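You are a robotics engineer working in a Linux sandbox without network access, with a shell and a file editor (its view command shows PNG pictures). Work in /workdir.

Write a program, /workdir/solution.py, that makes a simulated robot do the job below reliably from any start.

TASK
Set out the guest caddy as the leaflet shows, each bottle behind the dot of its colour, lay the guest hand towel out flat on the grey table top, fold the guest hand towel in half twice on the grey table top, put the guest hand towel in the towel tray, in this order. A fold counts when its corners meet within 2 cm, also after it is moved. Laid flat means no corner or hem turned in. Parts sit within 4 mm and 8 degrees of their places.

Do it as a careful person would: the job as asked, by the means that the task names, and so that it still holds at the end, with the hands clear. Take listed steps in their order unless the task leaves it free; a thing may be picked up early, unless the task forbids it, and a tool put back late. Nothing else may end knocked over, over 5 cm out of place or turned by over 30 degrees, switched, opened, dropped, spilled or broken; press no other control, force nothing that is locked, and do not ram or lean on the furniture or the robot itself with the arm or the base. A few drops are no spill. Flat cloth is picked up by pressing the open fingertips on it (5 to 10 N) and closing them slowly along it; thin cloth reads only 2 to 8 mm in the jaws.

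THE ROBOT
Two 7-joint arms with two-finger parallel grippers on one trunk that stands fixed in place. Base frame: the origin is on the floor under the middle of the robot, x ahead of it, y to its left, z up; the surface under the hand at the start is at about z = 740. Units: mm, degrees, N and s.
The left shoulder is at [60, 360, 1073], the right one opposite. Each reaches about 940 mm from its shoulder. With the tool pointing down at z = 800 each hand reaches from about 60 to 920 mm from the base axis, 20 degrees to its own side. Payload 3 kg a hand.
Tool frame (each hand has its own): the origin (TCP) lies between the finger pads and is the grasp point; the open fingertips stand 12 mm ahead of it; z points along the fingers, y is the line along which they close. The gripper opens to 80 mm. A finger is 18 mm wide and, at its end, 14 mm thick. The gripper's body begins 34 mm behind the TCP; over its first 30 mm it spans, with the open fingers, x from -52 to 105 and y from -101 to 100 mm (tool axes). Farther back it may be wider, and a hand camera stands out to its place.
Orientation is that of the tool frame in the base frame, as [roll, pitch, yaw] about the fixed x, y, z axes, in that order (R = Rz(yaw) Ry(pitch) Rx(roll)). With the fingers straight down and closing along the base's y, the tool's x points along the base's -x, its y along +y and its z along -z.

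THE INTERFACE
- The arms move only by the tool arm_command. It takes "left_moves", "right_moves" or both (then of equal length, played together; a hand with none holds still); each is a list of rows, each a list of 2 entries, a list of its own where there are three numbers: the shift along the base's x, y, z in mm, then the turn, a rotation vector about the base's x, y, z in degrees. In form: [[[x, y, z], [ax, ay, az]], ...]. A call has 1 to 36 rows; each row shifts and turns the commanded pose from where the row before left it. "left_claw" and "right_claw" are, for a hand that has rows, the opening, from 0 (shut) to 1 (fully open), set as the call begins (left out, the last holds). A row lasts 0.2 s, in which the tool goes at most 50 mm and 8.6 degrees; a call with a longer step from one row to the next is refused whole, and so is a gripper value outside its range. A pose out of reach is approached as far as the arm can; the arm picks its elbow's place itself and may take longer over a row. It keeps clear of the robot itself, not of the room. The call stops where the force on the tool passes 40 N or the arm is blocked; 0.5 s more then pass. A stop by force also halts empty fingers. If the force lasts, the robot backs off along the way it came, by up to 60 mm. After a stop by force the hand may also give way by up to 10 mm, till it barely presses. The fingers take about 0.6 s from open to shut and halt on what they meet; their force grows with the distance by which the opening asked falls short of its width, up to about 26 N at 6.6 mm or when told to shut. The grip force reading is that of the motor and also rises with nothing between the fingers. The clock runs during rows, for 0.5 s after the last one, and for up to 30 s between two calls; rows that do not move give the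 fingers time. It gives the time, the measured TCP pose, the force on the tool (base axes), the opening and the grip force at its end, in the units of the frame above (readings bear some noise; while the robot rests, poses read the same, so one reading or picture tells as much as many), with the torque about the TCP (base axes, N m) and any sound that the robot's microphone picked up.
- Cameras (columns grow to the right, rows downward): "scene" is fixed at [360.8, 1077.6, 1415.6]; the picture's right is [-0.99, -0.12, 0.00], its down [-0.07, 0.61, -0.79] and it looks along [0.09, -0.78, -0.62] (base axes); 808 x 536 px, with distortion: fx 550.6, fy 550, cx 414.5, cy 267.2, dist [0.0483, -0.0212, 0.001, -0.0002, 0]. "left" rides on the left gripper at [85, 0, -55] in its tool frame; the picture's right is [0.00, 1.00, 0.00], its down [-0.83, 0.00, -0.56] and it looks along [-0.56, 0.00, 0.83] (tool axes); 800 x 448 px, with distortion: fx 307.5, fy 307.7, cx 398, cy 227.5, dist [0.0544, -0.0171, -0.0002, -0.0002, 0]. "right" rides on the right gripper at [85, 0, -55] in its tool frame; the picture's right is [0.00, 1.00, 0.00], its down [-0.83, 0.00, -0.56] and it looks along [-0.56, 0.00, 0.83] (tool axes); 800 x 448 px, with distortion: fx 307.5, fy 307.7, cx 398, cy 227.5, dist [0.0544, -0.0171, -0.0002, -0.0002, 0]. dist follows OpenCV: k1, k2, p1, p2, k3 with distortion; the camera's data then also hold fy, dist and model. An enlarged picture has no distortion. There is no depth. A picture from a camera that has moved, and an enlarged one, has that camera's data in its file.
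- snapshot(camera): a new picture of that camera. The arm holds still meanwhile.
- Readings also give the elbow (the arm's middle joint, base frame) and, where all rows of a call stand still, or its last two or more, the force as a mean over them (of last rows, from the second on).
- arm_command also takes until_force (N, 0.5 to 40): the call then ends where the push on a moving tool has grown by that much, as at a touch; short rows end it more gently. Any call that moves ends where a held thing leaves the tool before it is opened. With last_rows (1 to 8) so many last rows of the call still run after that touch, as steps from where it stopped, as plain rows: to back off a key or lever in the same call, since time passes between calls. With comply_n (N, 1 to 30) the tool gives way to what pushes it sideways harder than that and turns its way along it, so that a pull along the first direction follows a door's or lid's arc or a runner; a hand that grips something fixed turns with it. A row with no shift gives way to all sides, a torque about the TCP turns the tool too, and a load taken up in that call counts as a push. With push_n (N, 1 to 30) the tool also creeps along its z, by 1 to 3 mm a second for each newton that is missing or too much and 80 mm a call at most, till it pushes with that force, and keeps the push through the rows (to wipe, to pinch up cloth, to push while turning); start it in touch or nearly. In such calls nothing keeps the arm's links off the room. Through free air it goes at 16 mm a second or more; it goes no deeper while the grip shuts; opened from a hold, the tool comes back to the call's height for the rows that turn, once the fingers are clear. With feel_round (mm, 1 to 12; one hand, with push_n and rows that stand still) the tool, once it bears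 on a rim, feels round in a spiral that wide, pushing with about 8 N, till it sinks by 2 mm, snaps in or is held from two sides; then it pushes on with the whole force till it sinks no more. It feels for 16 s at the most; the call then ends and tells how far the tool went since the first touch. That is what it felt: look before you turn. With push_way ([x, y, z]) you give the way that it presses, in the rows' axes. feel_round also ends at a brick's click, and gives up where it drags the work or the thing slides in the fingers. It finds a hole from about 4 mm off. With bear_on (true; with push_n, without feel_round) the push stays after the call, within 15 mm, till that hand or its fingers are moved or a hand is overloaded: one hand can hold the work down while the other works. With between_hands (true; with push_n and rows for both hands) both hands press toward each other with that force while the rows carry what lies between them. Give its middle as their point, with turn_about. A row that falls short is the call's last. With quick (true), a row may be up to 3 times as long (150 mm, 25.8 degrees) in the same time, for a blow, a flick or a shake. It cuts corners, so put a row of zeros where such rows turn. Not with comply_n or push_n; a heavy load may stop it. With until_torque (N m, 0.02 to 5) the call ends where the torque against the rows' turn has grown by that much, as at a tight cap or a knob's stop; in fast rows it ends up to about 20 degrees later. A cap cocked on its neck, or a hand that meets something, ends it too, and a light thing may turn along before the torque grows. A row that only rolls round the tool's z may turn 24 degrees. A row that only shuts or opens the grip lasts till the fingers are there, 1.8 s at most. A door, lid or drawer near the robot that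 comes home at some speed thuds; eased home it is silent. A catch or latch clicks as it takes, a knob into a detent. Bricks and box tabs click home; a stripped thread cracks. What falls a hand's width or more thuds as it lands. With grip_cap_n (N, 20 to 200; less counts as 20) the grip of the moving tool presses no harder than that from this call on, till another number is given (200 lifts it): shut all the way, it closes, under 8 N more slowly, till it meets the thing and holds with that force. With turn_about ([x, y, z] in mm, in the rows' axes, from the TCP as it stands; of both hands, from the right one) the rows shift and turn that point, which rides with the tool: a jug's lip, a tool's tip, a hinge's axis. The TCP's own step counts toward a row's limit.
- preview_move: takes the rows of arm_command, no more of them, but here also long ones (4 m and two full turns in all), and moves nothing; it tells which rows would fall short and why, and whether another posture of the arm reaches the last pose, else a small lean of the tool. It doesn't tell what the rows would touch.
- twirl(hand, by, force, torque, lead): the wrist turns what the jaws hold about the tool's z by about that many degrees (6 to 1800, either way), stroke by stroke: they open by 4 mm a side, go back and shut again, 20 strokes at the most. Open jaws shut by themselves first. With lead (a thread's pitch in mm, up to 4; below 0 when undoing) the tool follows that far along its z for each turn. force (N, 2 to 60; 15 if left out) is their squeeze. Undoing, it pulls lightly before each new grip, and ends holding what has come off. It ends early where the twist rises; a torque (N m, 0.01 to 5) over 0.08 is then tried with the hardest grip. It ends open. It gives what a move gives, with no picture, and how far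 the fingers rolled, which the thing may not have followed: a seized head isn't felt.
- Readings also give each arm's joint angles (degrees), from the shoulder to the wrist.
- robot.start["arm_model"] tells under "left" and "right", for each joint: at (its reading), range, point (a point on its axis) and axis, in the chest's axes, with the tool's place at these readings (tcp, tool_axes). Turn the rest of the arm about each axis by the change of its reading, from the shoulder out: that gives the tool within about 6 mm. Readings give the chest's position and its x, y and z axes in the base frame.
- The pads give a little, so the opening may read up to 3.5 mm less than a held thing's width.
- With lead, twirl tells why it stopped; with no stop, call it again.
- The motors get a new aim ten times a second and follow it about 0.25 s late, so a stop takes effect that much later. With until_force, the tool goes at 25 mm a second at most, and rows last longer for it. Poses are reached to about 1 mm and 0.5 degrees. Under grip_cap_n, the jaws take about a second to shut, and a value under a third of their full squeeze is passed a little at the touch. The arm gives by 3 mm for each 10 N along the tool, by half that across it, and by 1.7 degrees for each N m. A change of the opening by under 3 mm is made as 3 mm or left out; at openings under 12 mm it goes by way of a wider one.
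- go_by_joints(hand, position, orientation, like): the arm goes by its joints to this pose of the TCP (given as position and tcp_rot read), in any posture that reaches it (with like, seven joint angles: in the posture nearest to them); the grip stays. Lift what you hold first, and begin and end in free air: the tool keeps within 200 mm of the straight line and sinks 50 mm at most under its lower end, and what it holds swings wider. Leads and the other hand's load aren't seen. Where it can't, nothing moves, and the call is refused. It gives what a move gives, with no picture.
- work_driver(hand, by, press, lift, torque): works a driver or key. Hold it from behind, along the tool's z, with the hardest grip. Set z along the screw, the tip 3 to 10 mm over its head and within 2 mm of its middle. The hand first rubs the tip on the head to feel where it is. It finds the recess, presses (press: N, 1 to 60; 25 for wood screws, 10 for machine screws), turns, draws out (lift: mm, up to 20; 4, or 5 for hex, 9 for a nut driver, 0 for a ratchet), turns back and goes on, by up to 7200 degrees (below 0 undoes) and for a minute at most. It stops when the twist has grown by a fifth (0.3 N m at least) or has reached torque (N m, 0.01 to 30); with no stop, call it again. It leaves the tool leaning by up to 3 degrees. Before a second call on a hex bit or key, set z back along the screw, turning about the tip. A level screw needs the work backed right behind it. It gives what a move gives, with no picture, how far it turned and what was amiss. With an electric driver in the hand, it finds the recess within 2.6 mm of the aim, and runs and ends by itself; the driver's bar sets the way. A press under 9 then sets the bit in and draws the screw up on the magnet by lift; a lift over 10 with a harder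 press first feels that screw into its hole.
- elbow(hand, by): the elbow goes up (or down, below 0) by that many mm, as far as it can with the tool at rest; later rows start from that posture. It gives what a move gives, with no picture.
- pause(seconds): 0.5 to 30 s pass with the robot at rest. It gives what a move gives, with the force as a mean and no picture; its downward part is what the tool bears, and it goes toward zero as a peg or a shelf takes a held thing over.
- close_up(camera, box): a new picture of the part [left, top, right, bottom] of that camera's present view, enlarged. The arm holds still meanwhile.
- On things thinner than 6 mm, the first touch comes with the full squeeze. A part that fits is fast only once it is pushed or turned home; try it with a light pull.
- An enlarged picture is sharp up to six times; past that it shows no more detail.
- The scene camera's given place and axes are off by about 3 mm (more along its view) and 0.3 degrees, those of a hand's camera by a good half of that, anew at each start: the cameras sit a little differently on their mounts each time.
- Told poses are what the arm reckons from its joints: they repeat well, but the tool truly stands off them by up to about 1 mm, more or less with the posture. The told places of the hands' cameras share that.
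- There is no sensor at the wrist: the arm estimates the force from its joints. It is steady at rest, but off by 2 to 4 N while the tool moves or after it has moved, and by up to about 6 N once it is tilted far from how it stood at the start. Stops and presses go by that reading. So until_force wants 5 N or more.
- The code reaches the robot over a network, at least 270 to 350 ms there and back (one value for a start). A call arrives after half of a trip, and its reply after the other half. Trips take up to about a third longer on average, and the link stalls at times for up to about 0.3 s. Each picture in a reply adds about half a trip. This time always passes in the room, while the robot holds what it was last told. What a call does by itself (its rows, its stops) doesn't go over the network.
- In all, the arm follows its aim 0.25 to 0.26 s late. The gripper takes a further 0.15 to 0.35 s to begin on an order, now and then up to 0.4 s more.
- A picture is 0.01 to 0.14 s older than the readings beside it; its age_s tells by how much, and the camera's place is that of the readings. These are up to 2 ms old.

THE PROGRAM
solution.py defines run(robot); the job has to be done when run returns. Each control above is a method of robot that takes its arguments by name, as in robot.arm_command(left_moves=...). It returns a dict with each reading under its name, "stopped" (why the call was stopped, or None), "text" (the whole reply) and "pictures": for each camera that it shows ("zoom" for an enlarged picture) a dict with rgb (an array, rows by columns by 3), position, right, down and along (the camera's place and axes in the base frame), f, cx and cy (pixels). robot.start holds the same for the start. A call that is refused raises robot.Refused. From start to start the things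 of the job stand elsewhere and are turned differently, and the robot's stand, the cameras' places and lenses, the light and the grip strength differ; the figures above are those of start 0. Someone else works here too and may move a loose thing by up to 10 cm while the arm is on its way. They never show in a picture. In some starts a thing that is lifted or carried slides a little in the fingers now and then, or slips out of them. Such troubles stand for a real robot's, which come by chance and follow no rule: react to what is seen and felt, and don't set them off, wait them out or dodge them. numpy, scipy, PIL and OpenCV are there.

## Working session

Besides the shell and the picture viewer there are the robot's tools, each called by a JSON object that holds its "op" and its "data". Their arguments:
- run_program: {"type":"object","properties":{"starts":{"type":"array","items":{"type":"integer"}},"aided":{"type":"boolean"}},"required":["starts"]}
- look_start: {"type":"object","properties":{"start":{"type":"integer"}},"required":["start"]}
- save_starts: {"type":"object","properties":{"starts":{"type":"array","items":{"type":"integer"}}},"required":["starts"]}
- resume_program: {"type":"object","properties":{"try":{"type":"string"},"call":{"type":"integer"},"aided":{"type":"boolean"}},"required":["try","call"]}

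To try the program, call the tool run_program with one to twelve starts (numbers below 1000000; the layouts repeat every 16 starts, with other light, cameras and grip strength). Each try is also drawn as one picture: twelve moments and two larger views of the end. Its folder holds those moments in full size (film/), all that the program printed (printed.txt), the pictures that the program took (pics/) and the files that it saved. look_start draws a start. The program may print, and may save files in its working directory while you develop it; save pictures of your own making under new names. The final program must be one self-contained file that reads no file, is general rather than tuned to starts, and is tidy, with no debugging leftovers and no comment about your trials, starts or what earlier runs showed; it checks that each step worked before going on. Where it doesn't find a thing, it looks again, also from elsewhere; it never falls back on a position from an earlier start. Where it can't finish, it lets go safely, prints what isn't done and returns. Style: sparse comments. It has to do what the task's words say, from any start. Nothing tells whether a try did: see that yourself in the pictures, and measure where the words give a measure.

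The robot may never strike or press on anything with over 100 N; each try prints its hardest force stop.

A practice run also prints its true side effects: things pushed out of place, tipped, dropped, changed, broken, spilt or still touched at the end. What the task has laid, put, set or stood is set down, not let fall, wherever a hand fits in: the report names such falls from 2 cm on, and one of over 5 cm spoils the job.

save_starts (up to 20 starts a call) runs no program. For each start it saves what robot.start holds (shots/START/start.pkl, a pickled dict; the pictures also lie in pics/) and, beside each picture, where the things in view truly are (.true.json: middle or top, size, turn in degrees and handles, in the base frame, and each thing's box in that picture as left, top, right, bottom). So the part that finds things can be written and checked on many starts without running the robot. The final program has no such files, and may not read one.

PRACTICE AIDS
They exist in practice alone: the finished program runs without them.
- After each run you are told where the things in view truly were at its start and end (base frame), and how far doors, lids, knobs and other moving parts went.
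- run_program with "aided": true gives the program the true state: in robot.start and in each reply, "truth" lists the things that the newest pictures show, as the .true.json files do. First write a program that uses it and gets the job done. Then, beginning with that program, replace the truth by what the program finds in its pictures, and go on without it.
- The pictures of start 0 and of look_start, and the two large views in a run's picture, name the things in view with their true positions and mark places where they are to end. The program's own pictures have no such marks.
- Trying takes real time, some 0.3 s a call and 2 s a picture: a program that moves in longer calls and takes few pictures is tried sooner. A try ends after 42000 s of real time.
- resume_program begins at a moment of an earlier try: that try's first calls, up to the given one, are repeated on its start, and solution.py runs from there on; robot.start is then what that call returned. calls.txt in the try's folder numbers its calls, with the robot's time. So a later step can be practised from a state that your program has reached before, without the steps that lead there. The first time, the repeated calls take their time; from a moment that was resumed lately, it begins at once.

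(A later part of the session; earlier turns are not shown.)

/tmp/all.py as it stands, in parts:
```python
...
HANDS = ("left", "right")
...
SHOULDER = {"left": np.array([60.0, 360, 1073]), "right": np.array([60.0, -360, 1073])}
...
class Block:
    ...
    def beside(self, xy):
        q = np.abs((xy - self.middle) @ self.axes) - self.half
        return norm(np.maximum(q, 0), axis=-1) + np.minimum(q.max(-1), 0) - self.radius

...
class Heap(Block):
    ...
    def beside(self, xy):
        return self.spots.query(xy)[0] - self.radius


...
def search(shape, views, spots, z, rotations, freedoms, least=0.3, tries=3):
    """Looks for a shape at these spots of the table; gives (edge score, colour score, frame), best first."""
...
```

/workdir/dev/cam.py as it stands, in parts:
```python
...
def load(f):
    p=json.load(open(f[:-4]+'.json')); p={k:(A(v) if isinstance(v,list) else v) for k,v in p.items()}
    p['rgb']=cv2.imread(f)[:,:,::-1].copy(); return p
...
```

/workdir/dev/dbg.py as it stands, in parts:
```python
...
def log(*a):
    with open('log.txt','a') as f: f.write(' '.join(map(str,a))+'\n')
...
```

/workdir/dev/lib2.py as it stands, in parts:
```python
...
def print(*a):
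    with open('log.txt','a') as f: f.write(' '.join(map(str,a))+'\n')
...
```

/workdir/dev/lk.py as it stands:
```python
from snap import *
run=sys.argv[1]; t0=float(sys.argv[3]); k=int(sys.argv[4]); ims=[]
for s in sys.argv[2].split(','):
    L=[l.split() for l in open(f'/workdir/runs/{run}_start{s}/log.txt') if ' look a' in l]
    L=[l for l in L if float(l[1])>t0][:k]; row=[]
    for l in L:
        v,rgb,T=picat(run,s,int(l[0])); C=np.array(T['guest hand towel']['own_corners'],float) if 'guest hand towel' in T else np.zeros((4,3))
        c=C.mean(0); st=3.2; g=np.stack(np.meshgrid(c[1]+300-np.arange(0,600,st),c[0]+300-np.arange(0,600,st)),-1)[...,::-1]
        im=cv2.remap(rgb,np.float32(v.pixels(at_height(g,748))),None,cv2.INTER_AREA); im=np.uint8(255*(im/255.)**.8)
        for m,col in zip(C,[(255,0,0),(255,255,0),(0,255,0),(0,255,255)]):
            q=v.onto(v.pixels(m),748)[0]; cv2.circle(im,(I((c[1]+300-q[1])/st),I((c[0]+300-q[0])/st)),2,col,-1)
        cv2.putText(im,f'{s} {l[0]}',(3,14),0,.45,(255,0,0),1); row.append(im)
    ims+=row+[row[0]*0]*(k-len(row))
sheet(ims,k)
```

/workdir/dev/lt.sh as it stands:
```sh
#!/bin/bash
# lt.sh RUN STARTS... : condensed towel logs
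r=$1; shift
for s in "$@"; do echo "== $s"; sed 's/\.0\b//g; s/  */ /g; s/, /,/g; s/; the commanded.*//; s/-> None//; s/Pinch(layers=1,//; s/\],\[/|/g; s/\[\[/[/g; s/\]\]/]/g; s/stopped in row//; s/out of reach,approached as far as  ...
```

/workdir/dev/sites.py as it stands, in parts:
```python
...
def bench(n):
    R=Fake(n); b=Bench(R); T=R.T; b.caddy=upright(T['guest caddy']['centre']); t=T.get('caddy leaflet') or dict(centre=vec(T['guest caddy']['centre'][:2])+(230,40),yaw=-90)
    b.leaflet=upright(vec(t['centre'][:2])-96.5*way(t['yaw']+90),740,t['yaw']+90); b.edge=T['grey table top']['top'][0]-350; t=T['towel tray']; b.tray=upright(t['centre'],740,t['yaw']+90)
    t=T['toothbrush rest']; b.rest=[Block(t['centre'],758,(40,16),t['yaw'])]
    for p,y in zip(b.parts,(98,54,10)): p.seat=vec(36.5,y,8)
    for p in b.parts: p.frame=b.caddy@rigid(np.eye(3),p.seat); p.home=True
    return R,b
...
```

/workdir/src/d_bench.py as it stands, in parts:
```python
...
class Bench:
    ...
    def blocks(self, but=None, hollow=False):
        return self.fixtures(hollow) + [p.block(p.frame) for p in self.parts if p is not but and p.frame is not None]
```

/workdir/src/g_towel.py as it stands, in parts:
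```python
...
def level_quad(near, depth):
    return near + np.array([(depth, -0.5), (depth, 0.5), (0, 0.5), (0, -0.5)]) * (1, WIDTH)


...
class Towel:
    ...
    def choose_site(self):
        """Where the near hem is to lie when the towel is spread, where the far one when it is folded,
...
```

```bash
cd /workdir; grep -n "shift)\|, *shift=\|release(.*,.*,.*)" dev/w*.py dev/t*.py src_02[0-8]/g_towel.py 2>/dev/null | grep release | cut -c1-140 | head -5; grep -A12 "def draw_in" src_028/g_towel.py; sed -n '239,246p' runs/029_start96/calls.txt | cut -c1-200; X="hems\|as much as was asked\|gauge\|sight\|drag" W=140 dev/lt.sh 029 102 | tail -14; cd dev; python lk.py 029 96,102 560 5
```

```text
src_020/g_towel.py:211:    def release(self, hands, gap=50, wipe=(0, 0)):
src_020/g_towel.py:281:        self.release(poses, wipe=self.wipe * vec(-1, 0))
src_022/g_towel.py:290:    def release(self, hands, gap=50, wipe=(0, 0)):
src_023/g_towel.py:315:    def release(self, hands, gap=50):
src_027/g_towel.py:321:    def release(self, hands, gap=50, wipe=(0, 0, 0)):
    def draw_in(self, outline, first, second):
        """Draws a hem that can't be pinched to where both hands have room at it."""
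        blocks, ends, shifts = self.bench.blocks(), np.array([first.at, second.at]), lattice((-160, 160), (-160, 160), step=20)
        places, body = ends + shifts[:, None], outline.points[::10] + shifts[:, None] / 2
        room, clear = (np.min([block.beside(points) for block in blocks], (0, 2)) for points in (places, body))
        outside = places - places.clip((max(self.bench.edge + 50, 385), -270), (700, 270))
        shift = shifts[np.argmin(norm(shifts, axis=1) + 3 * norm(outside, axis=2).sum(1)
                                 + 4 * (70 - room).clip(0) + 4 * (10 - clear).clip(0))]
        self.hint = ends + shift, -2.5
        spot = ends.mean(0) + 65 * left_of(unit(second.at - first.at))
        return norm(shift) > 0 and self.drag(outline, spot, shift + 30 * unit(shift))

    def spread(self, outline):
239 609.4 s arm_command
240 610.5 s arm_command
241 616.2 s arm_command
242 616.9 s preview_move
243 620.9 s arm_command
244 626.5 s arm_command
245 629.1 s arm_command
246 631.2 s arm_command
248 579.4 look a0.49 [191,304,203,301] [560,180,770|515,-103,755|598,-118,743|607,178,745] 0.5 770
260 606 pinch -> False L1/1 d38 gap[4.4,0] [([7.5,4.8],13),([8.1,5.4],18)] pitch[0,0] at[584,-101|591,167] 
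263 614.6 look a0.48 [190,300,199,300] [552,183,760|493,-101,755|576,-122,746|604,171,746] 0.49 764
274 638.1 pinch -> False L2/1 d48 gap[0,0] [([9.1,8.9],8),([9.7,9.4],10)] pitch[0,6] at[559,-93|582,151] 
277 646.5 look a0.49 [190,302,200,300] [529,187,759|466,-98,755|548,-121,747|583,173,745] 0.5 764
 STOP 284 663.2  3 (left hand): the held thing left the tool
288 670.5 pinch -> False L1/1 d42 gap[4.1,0] [([7.6,4.8],12),([8.1,5.3],18)] pitch[0,0] at[535,-102|564,162] 
291 679.2 look a0.46 [173,299,199,300] [516,189,757|439,-94,755|518,-117,751|564,168,751] 0.47 764
298 704.2 pleat -> True [11.3] [481,-60,765,0,0,0] 
 STOP 305 722.5  22 (left hand): the force on the tool passed its limit at 40 N (the readings are from after the stop)
 STOP 307 725.4  1 (left hand): the force on the tool passed its limit at 40 N (the readings are from after the stop)
309 729.3 pleat -> False [63] [507,132,853,0,0,0] 
312 739.6 look a0.03 [45,104,17,107] [253,-61,3|356,179,3|430,50,3|398,-102,8] 0.4 57
GIVEUP the towel is out of reach
```

View /workdir/dev/a.png

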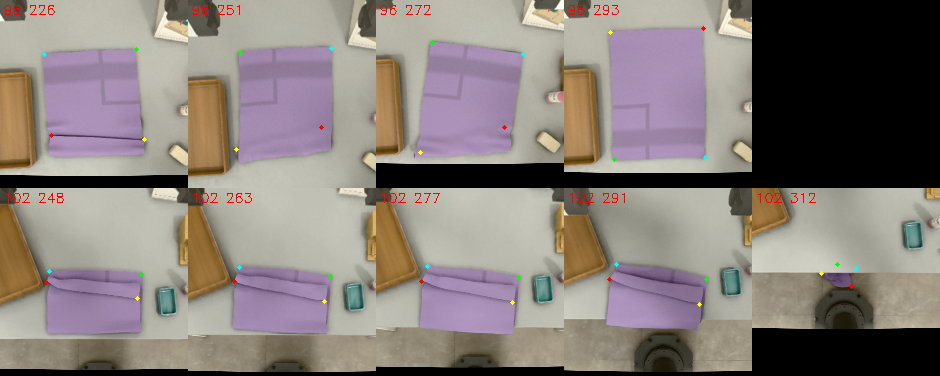

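```bash
cd /workdir; grep -n "wipe" src_020/g_towel.py src_027/g_towel.py dev/w*.py | cut -c1-210; grep -l "wipe\|WIPE" runs/0[12]*_start*/solution.py | sed 's/_start.*//' | sort | uniq -c
```

```text
src_020/g_towel.py:211:    def release(self, hands, gap=50, wipe=(0, 0)):
src_020/g_towel.py:213:        poses = {hand: moved(self.arms.pose(hand), wipe) for hand in hands}
src_020/g_towel.py:281:        self.release(poses, wipe=self.wipe * vec(-1, 0))
src_020/g_towel.py:291:    wipe = 0.0
src_020/g_towel.py:323:        self.release(HANDS, wipe=self.wipe * onward)
src_027/g_towel.py:149:        self.wipe, self.set_aside, self.from_corner = 1, SET_ASIDE, 50
src_027/g_towel.py:321:    def release(self, hands, gap=50, wipe=(0, 0, 0)):
src_027/g_towel.py:323:        poses = {hand: moved(pose, wipe[:2], wipe[2]) for hand, pose in self.held(hands).items()}
src_027/g_towel.py:469:        self.release(HANDS, pinch.gap + 6, self.wipe * vec((pinch.gap / 2 + pinch.in_jaws) * onward, -2))
dev/w1.py:33:    T.wipe=rnd.choice([0,25]); SINGLE=SINGLE._replace(roll=rnd.choice([0,2,4])); log('wipe',T.wipe,SINGLE)
dev/w2.py:18:    T.wipe=rnd.choice([0,30]); k1=rnd.choice('CD'); SINGLE=use(SINGLE,V1[k1]); log('wipe',T.wipe,k1)
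dev/w4.py:18:    T.set_aside=rnd.choice([12,16]); T.wipe=rnd.choice([0,1]); log('aside',T.set_aside,'wipe',T.wipe)
dev/w4.py:26:    T.wipe=rnd.choice([0,1]); d=rnd.choice([40,48]); DOUBLE=DOUBLE._replace(depth=d,gap=d+6,in_jaws=DOUBLE.in_jaws+.7*(d-46)-8); log('wipe',T.wipe)
     12 runs/019
     12 runs/020
      1 runs/021
     12 runs/022
     12 runs/027
```

```bash
cd /workdir; cat > dev/lays.py <<'E'
import glob,re,sys,collections
for r in sys.argv[1:]:
    for f in sorted(glob.glob(f'/workdir/runs/{r}_start*/log.txt')):
        out=[];last=None;pin=None
        for l in open(f):
            if 'pinch ->' in l:
                m=re.search(r'pinch -> (\w+)\s+L(\d)/(\d) d(\d+) gap\[(.*?)\]',l)
                if m: pin=m
                if m and m[1]=='False': out.append('miss')
            for k,t in(('drag ->','drag'),('shake_out','shake'),('put_down','PUT'),('ERR1','F1'),('ERR2','F2'),('TRAY','TR'),('open_packet','open')):
                if k in l: out.append(t)
            if 'draw_taut' in l: last=l.split('->')[-1].strip()[:3]
            m=re.search(r' look a([\d.]+)',l)
            if m and last: out.append(f"[{'P' if pin and pin[2]=='2' else ''}{pin and pin[5].replace(' ','')} {last}>{m[1][1:] if m[1]<'1' else '1.0'}]"); last=None
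        print(f.split('start')[1][:-8],' '.join(out))
E
python dev/lays.py 028 029
```

```text
32 drag [None 130>.99] F1 F2 shake PUT PUT shake PUT [None 171>.31] [None 138>.59] [None 124>.89] drag
33 [None 129>.98] F1 F2 drag [None 112>.33] [None 110>.54] drag [None 126>.82] [None 117>1.0] F1 F2
34 [None 112>.98] F1 F2 shake [None 121>.99] F1 F2 shake [None 167>.85] [None 136>.80] [None 132>.99] F1 F2
35 [None 115>.99] F1 F2 shake [None 188>.56] [None 110>.87] drag [None 119>.84] drag [None 142>.85] drag PUT [None 133>.76]
37 drag [None 121>.99] [None 123>.99] [None 187>.94] [None 139>.98] [None 186>.96] [None 140>.99] [None 189>.98] [None 138>1.0] [None 141>1.0] [None 139>1.0]
38 [None 112>1.0] F1 F2 shake [None 175>.47] [None 166>.76] [None 121>.67] [None 143>.77] [None 134>.82] [None 117>.94]
39 drag [None 142>.99] F1 F2 shake [None 187>.42] drag PUT [None 122>.18] shake drag [None 188>.81] [None 131>.98] [None 123>.99] F1 F2
41 [None 131>.98] F1 F2 shake PUT [None 156>.23] [None 187>.60] drag [None 114>.85] [None 129>.91] drag [None 141>.84] [None 144>1.0] F1 F2
42 [None 136>.98] F1 F2 shake [None 187>.43] [None 186>.87] [None 133>1.0] F1 F2
43 [None 129>1.0] F1 F2 shake [None 182>.50] [None 187>.62] [None 118>.99] F1 F2
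44 [None 127>1.0] F1 F2 shake PUT [None 187>.55] [None 110>.75] [None 114>.67] [None 110>.81] drag [None 171>.86] [None 122>1.0] F1 F2
46 drag [None 122>.99] F1 F2 [None 112>.43] drag [None 187>.45] [None 115>.84] [None 137>.82] [None 111>1.0] [None 187>.98] F1 F2
100 drag [4.2,4.6 127>.60] [4.3,3.6 116>.96] [4.8,3.9 188>.96] F1 [P5.2,4.9 125>.88] [5.5,6.0 129>.85] [4.6,6.4 159>.86]
101 drag drag [4.5,4.8 129>.95] [4.3,4.3 133>.79] [3.3,4.3 130>.98] F1 [P4.8,9.0 118>.86] drag drag
102 [4.6,4.4 125>.99] F1 [P4.8,10.6 134>.60] [3.5,3.2 127>1.0] F1 [P5.8,4.6 129>.92] [4.8,4.6 131>.99] F1 [P4.8,6.2 131>1.0] F1 miss miss miss miss drag drag
103 [4.7,4.3 122>.98] F1 [P10.1,3.2 126>.87] drag drag [5.0,5.4 130>.86] [5.8,7.9 134>.84] [5.4,5.8 131>.82] [5.4,5.4 133>.79] [4.0,5.0 154>.74] [4.3,6.1 153>.82] drag drag [4.3,5.8 152>.81] [3.2,5.8 121>.74]
104 drag drag [3.1,5.2 115>.92] drag drag [4.4,6.0 167>.85] [6.0,4.4 134>.84] [5.2,13.8 137>.82] [5.7,5.2 134>.81] [6.8,5.5 130>.81]
106 [4.8,4.4 127>.98] F1 [P7.1,9.5 133>.64] [4.8,4.1 130>.99] F1 [P8.2,5.4 136>.62] drag drag [3.4,4.8 129>.95] [4.8,4.8 187>.95] [3.7,3.1 126>.99] F1 F2 TR
109 shake miss miss miss miss drag drag drag drag shake
110 drag drag [3.2,4.1 110>.66] [4.6,4.1 127>.99] F1 F2 TR open shake [4.6,7.2 120>.35] [3.5,7.0 110>.65] [4.6,4.1 130>.98] F1
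96 drag drag drag drag [4.8,4.8 128>.90] drag drag [4.8,4.8 128>.99] F1 [P5.1,3.1 128>.99] F1 [P4.1,6.8 132>.56] [5.4,5.1 134>.82] PUT [5.4,4.8 161>.83] [7.1,4.8 137>.84] [4.4,4.8 130>.99] F1
97 [4.4,5.1 123>.99] F1 F2 TR open [P11.9,5.1 124>1.0] F1 F2 TR open shake PUT drag drag
98 [4.6,5.0 122>.99] F1 F2 TR open F2 TR miss open drag drag
99 [4.5,4.7 127>1.0] F1 F2 TR open shake [7.7,5.0 124>.46] [4.1,6.0 134>.47] [5.6,5.3 119>.59] [6.9,4.5 130>.99] F1
```

```bash
cd /workdir; for s in 97 98 99 110; do X="hems\|as much as was asked\|gauge\|sight\|TRIAL\|draw_taut" W=128 dev/lt.sh 029 $s | awk '/TRAY/{f=1;n=0} f&&n++<9' | cut -d' ' -f2- | head -19 | grep -v "^.*TRAY"; echo; done
```

```text
SHORT 106 234.8 left hand  row 4 (row 4: the arm is stretched; short by 4 mm and 0 degrees)
REFUSED go_by_joints it found no way there; nothing moved
250.6 pinch -> True L4/1 d44 gap[3.7] [([25.7,25.1],2)] pitch[12] at[790,378] 
SHORT 120 259.1 left hand  row 4 (row 4: the arm is stretched; short by 16 mm and 7 degrees)
REFUSED go_by_joints it found no way there; nothing moved
SHORT 123 262.2 left hand  row 2 (row 2: the arm is stretched; short by 22 mm and 0 degrees)
SHORT 126 265.2 left hand  row 2 (row 2: the arm is stretched; short by 28 mm and 0 degrees)
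269 look a0.25 [206,155,203,151] [810,390,781|812,399,749|815,404,754|820,406,759] 0.27 781
SHORT 272 575.6 left hand  row 5 (row 5: the arm is stretched; short by 40 mm and 3 degrees)
REFUSED go_by_joints it found no way there; nothing moved
SHORT 283 596.3 left hand  row 4 (row 4: the arm is stretched; short by 16 mm and 7 degrees)
REFUSED go_by_joints it found no way there; nothing moved
SHORT 294 616.7 left hand  row 4 (row 4: the arm is stretched; short by 17 mm and 7 degrees)
REFUSED go_by_joints it found no way there; nothing moved
SHORT 297 620 left hand  row 2 (row 2: the arm is stretched; short by 36 mm and 0 degrees)
SHORT 300 622.9 left hand  row 1 (row 1: the arm is stretched; short by 12 mm and 0 degrees)

311.8 pinch -> True L4/2 d54 gap[7] [([20.7,19.1],4)] pitch[0] at[652,414] 
325.2 look a0.24 [213,131,209,149] [689,389,773|688,400,749|690,403,755|692,403,764] 0.25 799
342.2 pinch -> True L4/4 d66 gap[15.8] [([22.7,11],11)] pitch[0] at[659,350] 
358.4 transfer -> True 
362.4 look a0.25 [205,150,203,149] [553,211,764|570,212,743|573,215,749|575,219,755] 0.27 777
PREVIEW 159 left hand would fall short: row 12 (row 12: the arm would meet the other arm; short by 95 mm and 0 degrees; another
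hand would fall short: row 9,10,11,12 (row 9: the arm would meet the other arm; short by 
393.6 pinch -> True L4/2 d54 gap[7.7,12.5] [([16.3,14.9],4),([17.3,16],0)] pitch[18,24] at[536,193|404,185] 
602 look a0.26 [213,146,212,154] [683,396,785|678,409,749|682,402,753|687,417,778] 0.27 785
618.9 pinch -> True L4/4 d66 gap[15.6] [([22.2,9.7],10)] pitch[0] at[658,367] 
635.6 transfer -> True 
639.7 look a0.26 [207,154,206,151] [574,197,766|565,207,743|574,215,746|576,218,752] 0.28 773
PREVIEW 288 left hand would fall short: row 12 (row 12: the arm would meet the other arm; short by 95 mm and 0 degrees; another
hand would fall short: row 9,10,11,12 (row 9: the arm would meet the other arm; short by 
PREVIEW 291 right hand would fall short: row 7,8,9 (row 7: the arm would meet the other arm; short by 155 mm and 3 degrees; ano
SHORT 295 660.1 left hand  row 2 (row 2: joint 6 at its end (1 is at the shoulder); short by 9 mm and 0 degrees)

279.1 pinch -> True L4/1 d44 gap[3.7] [([22.8,22.2],4)] pitch[0] at[566,549] 
305.6 pinch -> True L4/2 d54 gap[7.7] [([19.9,18.5],5)] pitch[0] at[559,561] 
318.7 look a0.25 [210,148,198,156] [541,578,749|569,560,766|564,577,755|550,579,753] 0.26 783
336 pinch -> True L4/4 d66 gap[15.3] [([21.8,8.3],8)] pitch[0] at[550,521] 
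352.9 transfer -> True 
357.1 look a0.25 [209,140,198,153] [444,266,749|604,263,751|610,283,745|594,295,743] 0.27 782
PREVIEW 158 left hand would fall short: row 13 (row 13: the arm would meet the other arm; short by 58 mm and 0 degrees; another
hand would fall short: row 10,11,12,13 (row 10: the arm would meet the other arm; short b

457.3 look a0.25 [206,151,208,147] [513,635,774|519,647,749|517,652,754|521,655,760] 0.27 778
473.7 pinch -> True L4/4 d66 gap[18] [([21.1,8.2],7)] pitch[0] at[516,594] 
490 transfer -> True 
494 look a0.24 [205,151,208,144] [558,334,767|570,343,743|572,349,748|578,349,754] 0.27 771
PREVIEW 203 right hand would fall short: row 10,11,12,13 (row 10: the arm would meet the other arm; short by 123 mm and 3 degre
PREVIEW 206 right hand would fall short: row 10,11,12,13 (row 10: the arm would meet the other arm; short by 54 mm and 1 degree
505.7 look a0.24 [205,151,208,144] [558,334,767|570,343,743|572,349,748|578,349,754] 0.27 771
PREVIEW 209 left hand would fall short: row 13 (row 13: the arm would meet the other arm; short by 46 mm and 0 degrees; another
```

```bash
cd /workdir/dev; cat sites.py | head -40; cat faketowel.py | head -60; grep -h "choose_site" ../runs/029_start104/log.txt; python - <<'E'
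import json,glob
f=sorted(glob.glob('/workdir/runs/029_start104/truth_*.json'))
T={}
for g in f:
    for t in json.load(open(g)): T[t['name']]=t
for n,t in T.items():
    if 'centre' in t and any(k in n for k in('tray','caddy','leaflet')): print(n,t['centre'],t['size'],t['yaw'])
E
```

```text
__name__='x'; exec(open('/workdir/dev/fake.py').read())
import time
def bench(n):
    R=Fake(n); b=Bench(R); T=R.T; b.caddy=upright(T['guest caddy']['centre']); t=T.get('caddy leaflet') or dict(centre=vec(T['guest caddy']['centre'][:2])+(230,40),yaw=-90)
    b.leaflet=upright(vec(t['centre'][:2])-96.5*way(t['yaw']+90),740,t['yaw']+90); b.edge=T['grey table top']['top'][0]-350; t=T['towel tray']; b.tray=upright(t['centre'],740,t['yaw']+90)
    t=T['toothbrush rest']; b.rest=[Block(t['centre'],758,(40,16),t['yaw'])]
    for p,y in zip(b.parts,(98,54,10)): p.seat=vec(36.5,y,8)
    for p in b.parts: p.frame=b.caddy@rigid(np.eye(3),p.seat); p.home=True
    return R,b
if sys.argv[0].endswith('sites.py'):
  for n in range(16):
    R,b=bench(n); T=Towel(b); t0=time.time(); T.choose_site(); bl=b.blocks()
    rim=lattice((0,LENGTH),(-WIDTH/2,WIDTH/2),step=8); clear=min(x.beside(rim+T.near).min() for x in bl)
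    s1=T.first_strokes(level_quad(T.near,411),T.far,bl)[0]; s2=T.second_strokes(level_quad(T.far-(207,0),207),T.sideways,bl)[0]
    print(n,'edge',b.edge,T.near,T.far,'clear',round(clear),'| f1',round(s1.cost,0),s1.pitches and list(s1.pitches.values()),'| f2',round(s2.cost,0),s2.pitches and list(s2.pitches.values()),'far',max(HANDS,key=lambda h:s2.starts[h][0]),'dir',np.sign(s2.targets['left']-s2.starts['left'])[1],round(time.time()-t0,1))
# smoke test of a towel experiment: python dev/faketowel.py exp.py layouts...
exec(open('/workdir/dev/sites.py').read())
exp=sys.argv[1]
for f in('dbg.py','c3.py'): exec(open('/workdir/dev/'+f).read())
def log(*a):
    if a[0]=='CRASH' or a[0]=='BAD' or VERB: print(*a)
VERB='-v' in sys.argv
for e in exp.split(','): exec(compile(open('/workdir/dev/'+e).read(),e,'exec'))
_Bench=Bench; _follow=Arms.follow
def follow(s,paths,*a,**k):
    for h,ps in paths.items():
        ps=[s.pose(h)]+list(ps)
        for a0,b0 in zip(ps,ps[1:]):
            bad=[p for p in np.linspace(a0,b0,5)[1:] if strain(h,p)==math.inf or crowding(p,50,B.blocks())==math.inf and p[2]>775]
            if bad: log('BAD',[f.name for f in traceback.extract_stack()[-6:-1] if f.name!='g'][-3:],h,bad[0],round(stretch(h,bad[0])),round(bad[0][3]-azimuth(h,bad[0])+45*SIDE[h])); break
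    return _follow(s,paths,*a,**k)
import traceback; Arms.follow=follow
def after(name,fn,before=False):
    f=getattr(Towel,name)
    def g(s,*a,**k):
        if before: fn(s,*a)
        r=f(s,*a,**k)
        if not before: fn(s,*a)
        return r
    setattr(Towel,name,g)
def setp(p): R.poly=np.array(p,float)
after('lay',lambda s,*a:setp(level_quad(s.near,411)))
def pulled(s,st,p,*a):
    if p.layers==1: setp(level_quad(s.far-(207,0),207))
after('take_hem',pulled)
def half(s,st,p,*a):
    if p.layers==4: setp(level_quad(s.far-(207,0),207))
    if p.layers==2: d=s.sideways; q=level_quad(s.far-(207,0),207); q[q[:,1]*d<s.far[1]*d,1]=s.far[1]; setp(q)
after('turn_over',half)
def snapshot(s,camera,f=Fake.snapshot):
    r=f(s,camera); p=r['pictures'][camera]; v=View(p); im=np.full((448,800,3),150,np.uint8)
    pts=np.vstack([np.linspace(a,b,30) for a,b in zip(s.poly,np.roll(s.poly,-1,0))]); cv2.fillPoly(im,[np.int32(v.pixels(at_height(pts,746)).clip(-3000,3000))],(125,90,150))
    p['rgb']=np.uint8(im*B.eyes.tint[camera]); c=at_height(np.resize(s.poly,(4,2)),743).tolist()
    SPY.truth['guest hand towel']=dict(own_corners=c,lies_open=1,top_z=750); return r
Fake.snapshot=snapshot
for n in [int(a) for a in sys.argv[2:] if a.isdigit()]:
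    Bench=_Bench; R,B=bench(n); R.parts=[]; t=R.T['guest hand towel']; C=np.array(t['own_corners'],float)[:,:2]; a=heading(C[3]-t['centre'][:2]); R.poly=C[3]+np.array([(0,0),(-165,150),(-285,20),(-270,-30),(-190,-50),(-218,-120),(-150,-125),(-60,-50)])@turn(z=a)[:2,:2].T
    def Bench(robot): B.arms.robot=robot; B.get_bearings=lambda:None; return B
    print('layout',n); run(R); print('  t',round(R.t))
202 345.6 choose_site -> None  [348.9 -33.2] [548.9   6.8] 1 edge 337 cpu4
guest caddy [641.0, -310.0, 757.0] [250.0, 134.0, 34.0] -90.0
caddy leaflet [851.0, -211.0, 873.0] [420.0, 193.0, 265.0] -88.0
```

```bash
cd /workdir/dev; python sites.py 2>&1 | cut -c1-150; cat > sitemap.py <<'E'
exec(open('/workdir/dev/sites.py').read())
ims=[]
for n in map(int,sys.argv[1:]):
    R,b=bench(n); T=Towel(b); T.choose_site(); g=np.stack(np.meshgrid(np.arange(800,-600,-5.),np.arange(1000,0,-5.)),-1)[...,::-1]
    im=np.full(g.shape[:2]+(3,),200,np.uint8); im[g[...,0]<b.edge]=120
    for k in b.blocks(): im[k.beside(g)<0]=(150,90,40)
    px=lambda p:np.int32(np.stack([(800-p[...,1])/5,(1000-p[...,0])/5],-1))
    cv2.polylines(im,[px(level_quad(T.near,411))],True,(160,0,200),1); cv2.polylines(im,[px(level_quad(T.far-(207,0),207))],True,(0,0,255),1)
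    for h in HANDS: cv2.circle(im,tuple(px(SHOULDER[h][:2]).tolist()),3,(0,0,0),-1)
    cv2.putText(im,str(n),(3,14),0,.5,(255,0,0),1); im[-1]=im[:,-1]=0; ims.append(im)
cv2.imwrite('a.png',np.vstack([np.hstack(ims[i:i+4]) for i in range(0,len(ims),4)])[:,:,::-1])
E
python sitemap.py 8 13 5 15 11 9 2 4
```

```text
0 edge 288.0 [364. 286.] [564. 246.] clear 39 | f1 9.0 [0, 0] | f2 27.0 [6, 24] far left dir 1.0 2.4
1 edge 388.0 [424.  14.] [624.  14.] clear 45 | f1 0.0 [0, 0] | f2 19.0 [24, 6] far right dir 1.0 3.4
2 edge 338.0 [374. -10.] [574. -10.] clear 47 | f1 0.0 [0, 0] | f2 9.0 [24, 6] far right dir 1.0 3.2
3 edge 288.0 [404. 210.] [604. 170.] clear 21 | f1 0.0 [0, 0] | f2 14.0 [6, 24] far left dir 1.0 3.9
4 edge 388.0 [424.  46.] [624.  46.] clear 43 | f1 0.0 [0, 0] | f2 16.0 [6, 24] far left dir 1.0 4.5
5 edge 388.0 [ 400. -202.] [ 600. -202.] clear 14 | f1 0.0 [0, 0] | f2 22.0 [24, 6] far right dir -1.0 2.3
6 edge 388.0 [416.  22.] [616. -18.] clear 23 | f1 0.0 [0, 0] | f2 10.0 [24, 6] far right dir 1.0 4.3
7 edge 338.0 [358.  26.] [558.  66.] clear 12 | f1 0.0 [0, 0] | f2 10.0 [6, 24] far left dir 1.0 4.5
8 edge 338.0 [350. -32.] [550.   8.] clear -13 | f1 0.0 [0, 0] | f2 9.0 [6, 24] far left dir 1.0 4.5
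9 edge 338.0 [366.  46.] [566.   6.] clear 25 | f1 0.0 [0, 0] | f2 9.0 [6, 24] far left dir 1.0 3.1
10 edge 388.0 [424.  -2.] [624.  -2.] clear 34 | f1 0.0 [0, 0] | f2 14.0 [24, 6] far right dir 1.0 2.7
11 edge 338.0 [382. -44.] [582. -44.] clear 38 | f1 0.0 [0, 0] | f2 10.0 [24, 6] far right dir 1.0 3.0
12 edge 288.0 [364. 162.] [564. 122.] clear 22 | f1 8.0 [0, 0] | f2 12.0 [6, 24] far left dir 1.0 2.7
13 edge 188.0 [224.  10.] [464.  50.] clear -4 | f1 46.0 [-6, 6] | f2 10.0 [6, 24] far left dir -1.0 3.9
14 edge 238.0 [370. 220.] [570. 180.] clear 23 | f1 8.0 [0, 0] | f2 17.0 [6, 24] far left dir -1.0 3.5
15 edge 338.0 [366.  56.] [566.  16.] clear 18 | f1 0.0 [0, 0] | f2 9.0 [6, 24] far left dir 1.0 5.6
```

View /workdir/dev/a.png

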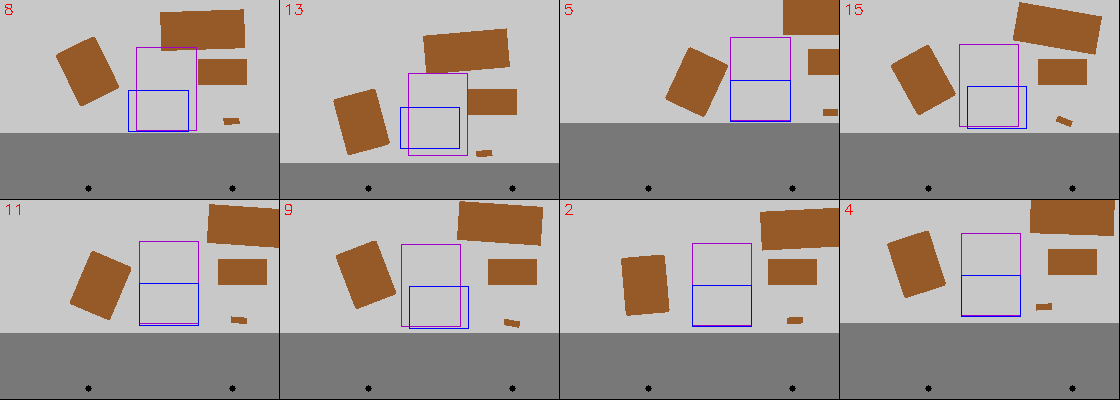

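```bash
cd /workdir; for f in runs/022_start*/log.txt runs/020_start*/log.txt; do echo -n "$(echo $f | sed 's/runs.0//; s/_start/:/; s/.log.txt//') "; grep -m1 "^wipe" $f | cut -c1-8 | tr '\n' ' '; grep -m1 choose_site $f | sed 's/.*None *//' | cut -c1-7 | tr '\n' ' '; grep -A3 -m1 "draw_taut" $f | grep -m1 "\[\[" | sed 's/.*\[\[\([0-9-]*, [0-9-]*, [0-9]*\], \[.*\)/\1/; s/\], \[/|/g; s/, /,/g' | cut -c1-75; echo; done | grep -v "^$"; grep -A8 "^def looking" src/b_sight.py; sed -n 211,216p src_020/g_towel.py
```

```text
22:0 wipe 30  [364.3  
22:1 wipe 0 D [438.5  852,-83,743|847,212,743|435,204,743|440,-87,747]] 1.0 753.0
22:11 wipe 0 D [381.   795,-171,743|789,124,743|378,118,743|380,-171,746]] 0.99 752.0
22:13 wipe 30  [239.3  388,-165,743|540,-50,743|530,199,743|249,175,751]] 0.69 790.0
22:14 wipe 30  [370. 2 782,128,743|664,393,743|380,347,764|369,97,746]] 0.78 778.0
22:15 wipe 0 D [356.7  734,-169,743|751,122,743|350,132,743|331,-154,742]] 0.97 761.0
22:3 wipe 30  [378.4  789,386,743|813,90,743|397,69,744|380,352,749]] 1.0 755.0
22:5 wipe 0 D [ 407.5 533,-274,743|677,-361,748|692,-71,743|398,-67,748]] 0.74 786.0
22:6 wipe 30  [413.1  841,-109,743|820,187,743|413,167,743|425,-122,749]] 1.0 750.0
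22:7 wipe 30  [356.3  746,-25,743|790,262,743|376,269,743|370,-24,747]] 0.99 761.0
22:8 wipe 0 D [348.   718,-197,770|562,-6,744|498,-23,743|374,-132,743]] 0.37 799.0
22:9 wipe 30  [364.1  776,-103,743|771,191,743|361,188,743|364,-102,748]] 0.99 754.0
20:0 wipe 25  [340.1  20 52.7 draw_taut 110.00 -> 111.30  [[-0.3,-5.0,-0.6|-1.4,3.3,-1.0]] 
20:1 wipe 25  [418.5  15 47.8 draw_taut 110.00 -> 129.71  [[-0.3,-4.9,0.4|0.9,4.7,-0.3]] 
20:10 wipe 25  [418.5  16 46.7 draw_taut 110.00 -> 131.86  [[-0.2,-5.2,-0.2|1.9,4.7,0.6]] 
20:11 wipe 25  [398.5  16 48.9 draw_taut 110.00 -> 127.92  [[0.9,-3.2,-0.7|-0.4,2.1,0.9]] 
20:12 wipe 25  [356.6  18 59.8 draw_taut 110.00 -> 125.91  [[-0.1,-3.5,-0.7|0.3,4.2,0.4]] 
20:13 wipe 0 P [249.2  18 61.9 draw_taut 110.00 -> 133.82  [[0.3,-1.9,-2.1|0.8,1.1,0.5]] 
20:14 wipe 25  [359.9  18 53.0 draw_taut 110.00 -> 117.36  [[1.1,-4.9,-1.3|-1.2,4.0,2.0]] 
20:2 wipe 0 P [378.2  28 84.7 draw_taut 110.00 -> 131.71  [[-0.1,-6.0,0.7|1.0,4.7,0.0]] 
20:3 wipe 0 P [358.7  17 50.8 draw_taut 110.00 -> 132.00  [[-0.5,-4.5,-1.9|1.4,4.8,-0.8]] 
20:5 wipe 25  [ 411.5 15 47.0 draw_taut 110.00 -> 114.17  [[0.9,-5.3,-0.7|0.0,1.2,0.3]] 
20:7 wipe 25  [368.4  20 53.7 draw_taut 110.00 -> 119.06  [[0.3,-3.5,-1.0|-0.1,2.9,-0.5]] 
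20:8 wipe 25  [358.   17 46.0 draw_taut 110.00 -> 111.47  [[-1.9,-1.6,1.3|0.6,3.5,0.5]] 
def looking(target, distance, yaw, slant):
    """A pose from which the hand's camera sees the target, well clear of the fingers."""
    pose = vec(0, 0, 0, yaw, (slant - 24) * way(yaw))
    pose[:3] = target - axes(pose) @ (CAMERA_AT + distance * turn(y=-24)[:, 2])
    return pose


class Eyes:
    """The hand cameras; the place of each is set right by the sight of its own finger pads."""
    def release(self, hands, gap=50, wipe=(0, 0)):
        self.arms.hold(hands, 3, gap=gap)
        poses = {hand: moved(self.arms.pose(hand), wipe) for hand in hands}
        self.arms.follow(together(poses, raised(poses, 25), eased(raised(poses, 100))), 25)

    def over_site(self, hands, x, z, half=133.0):
```

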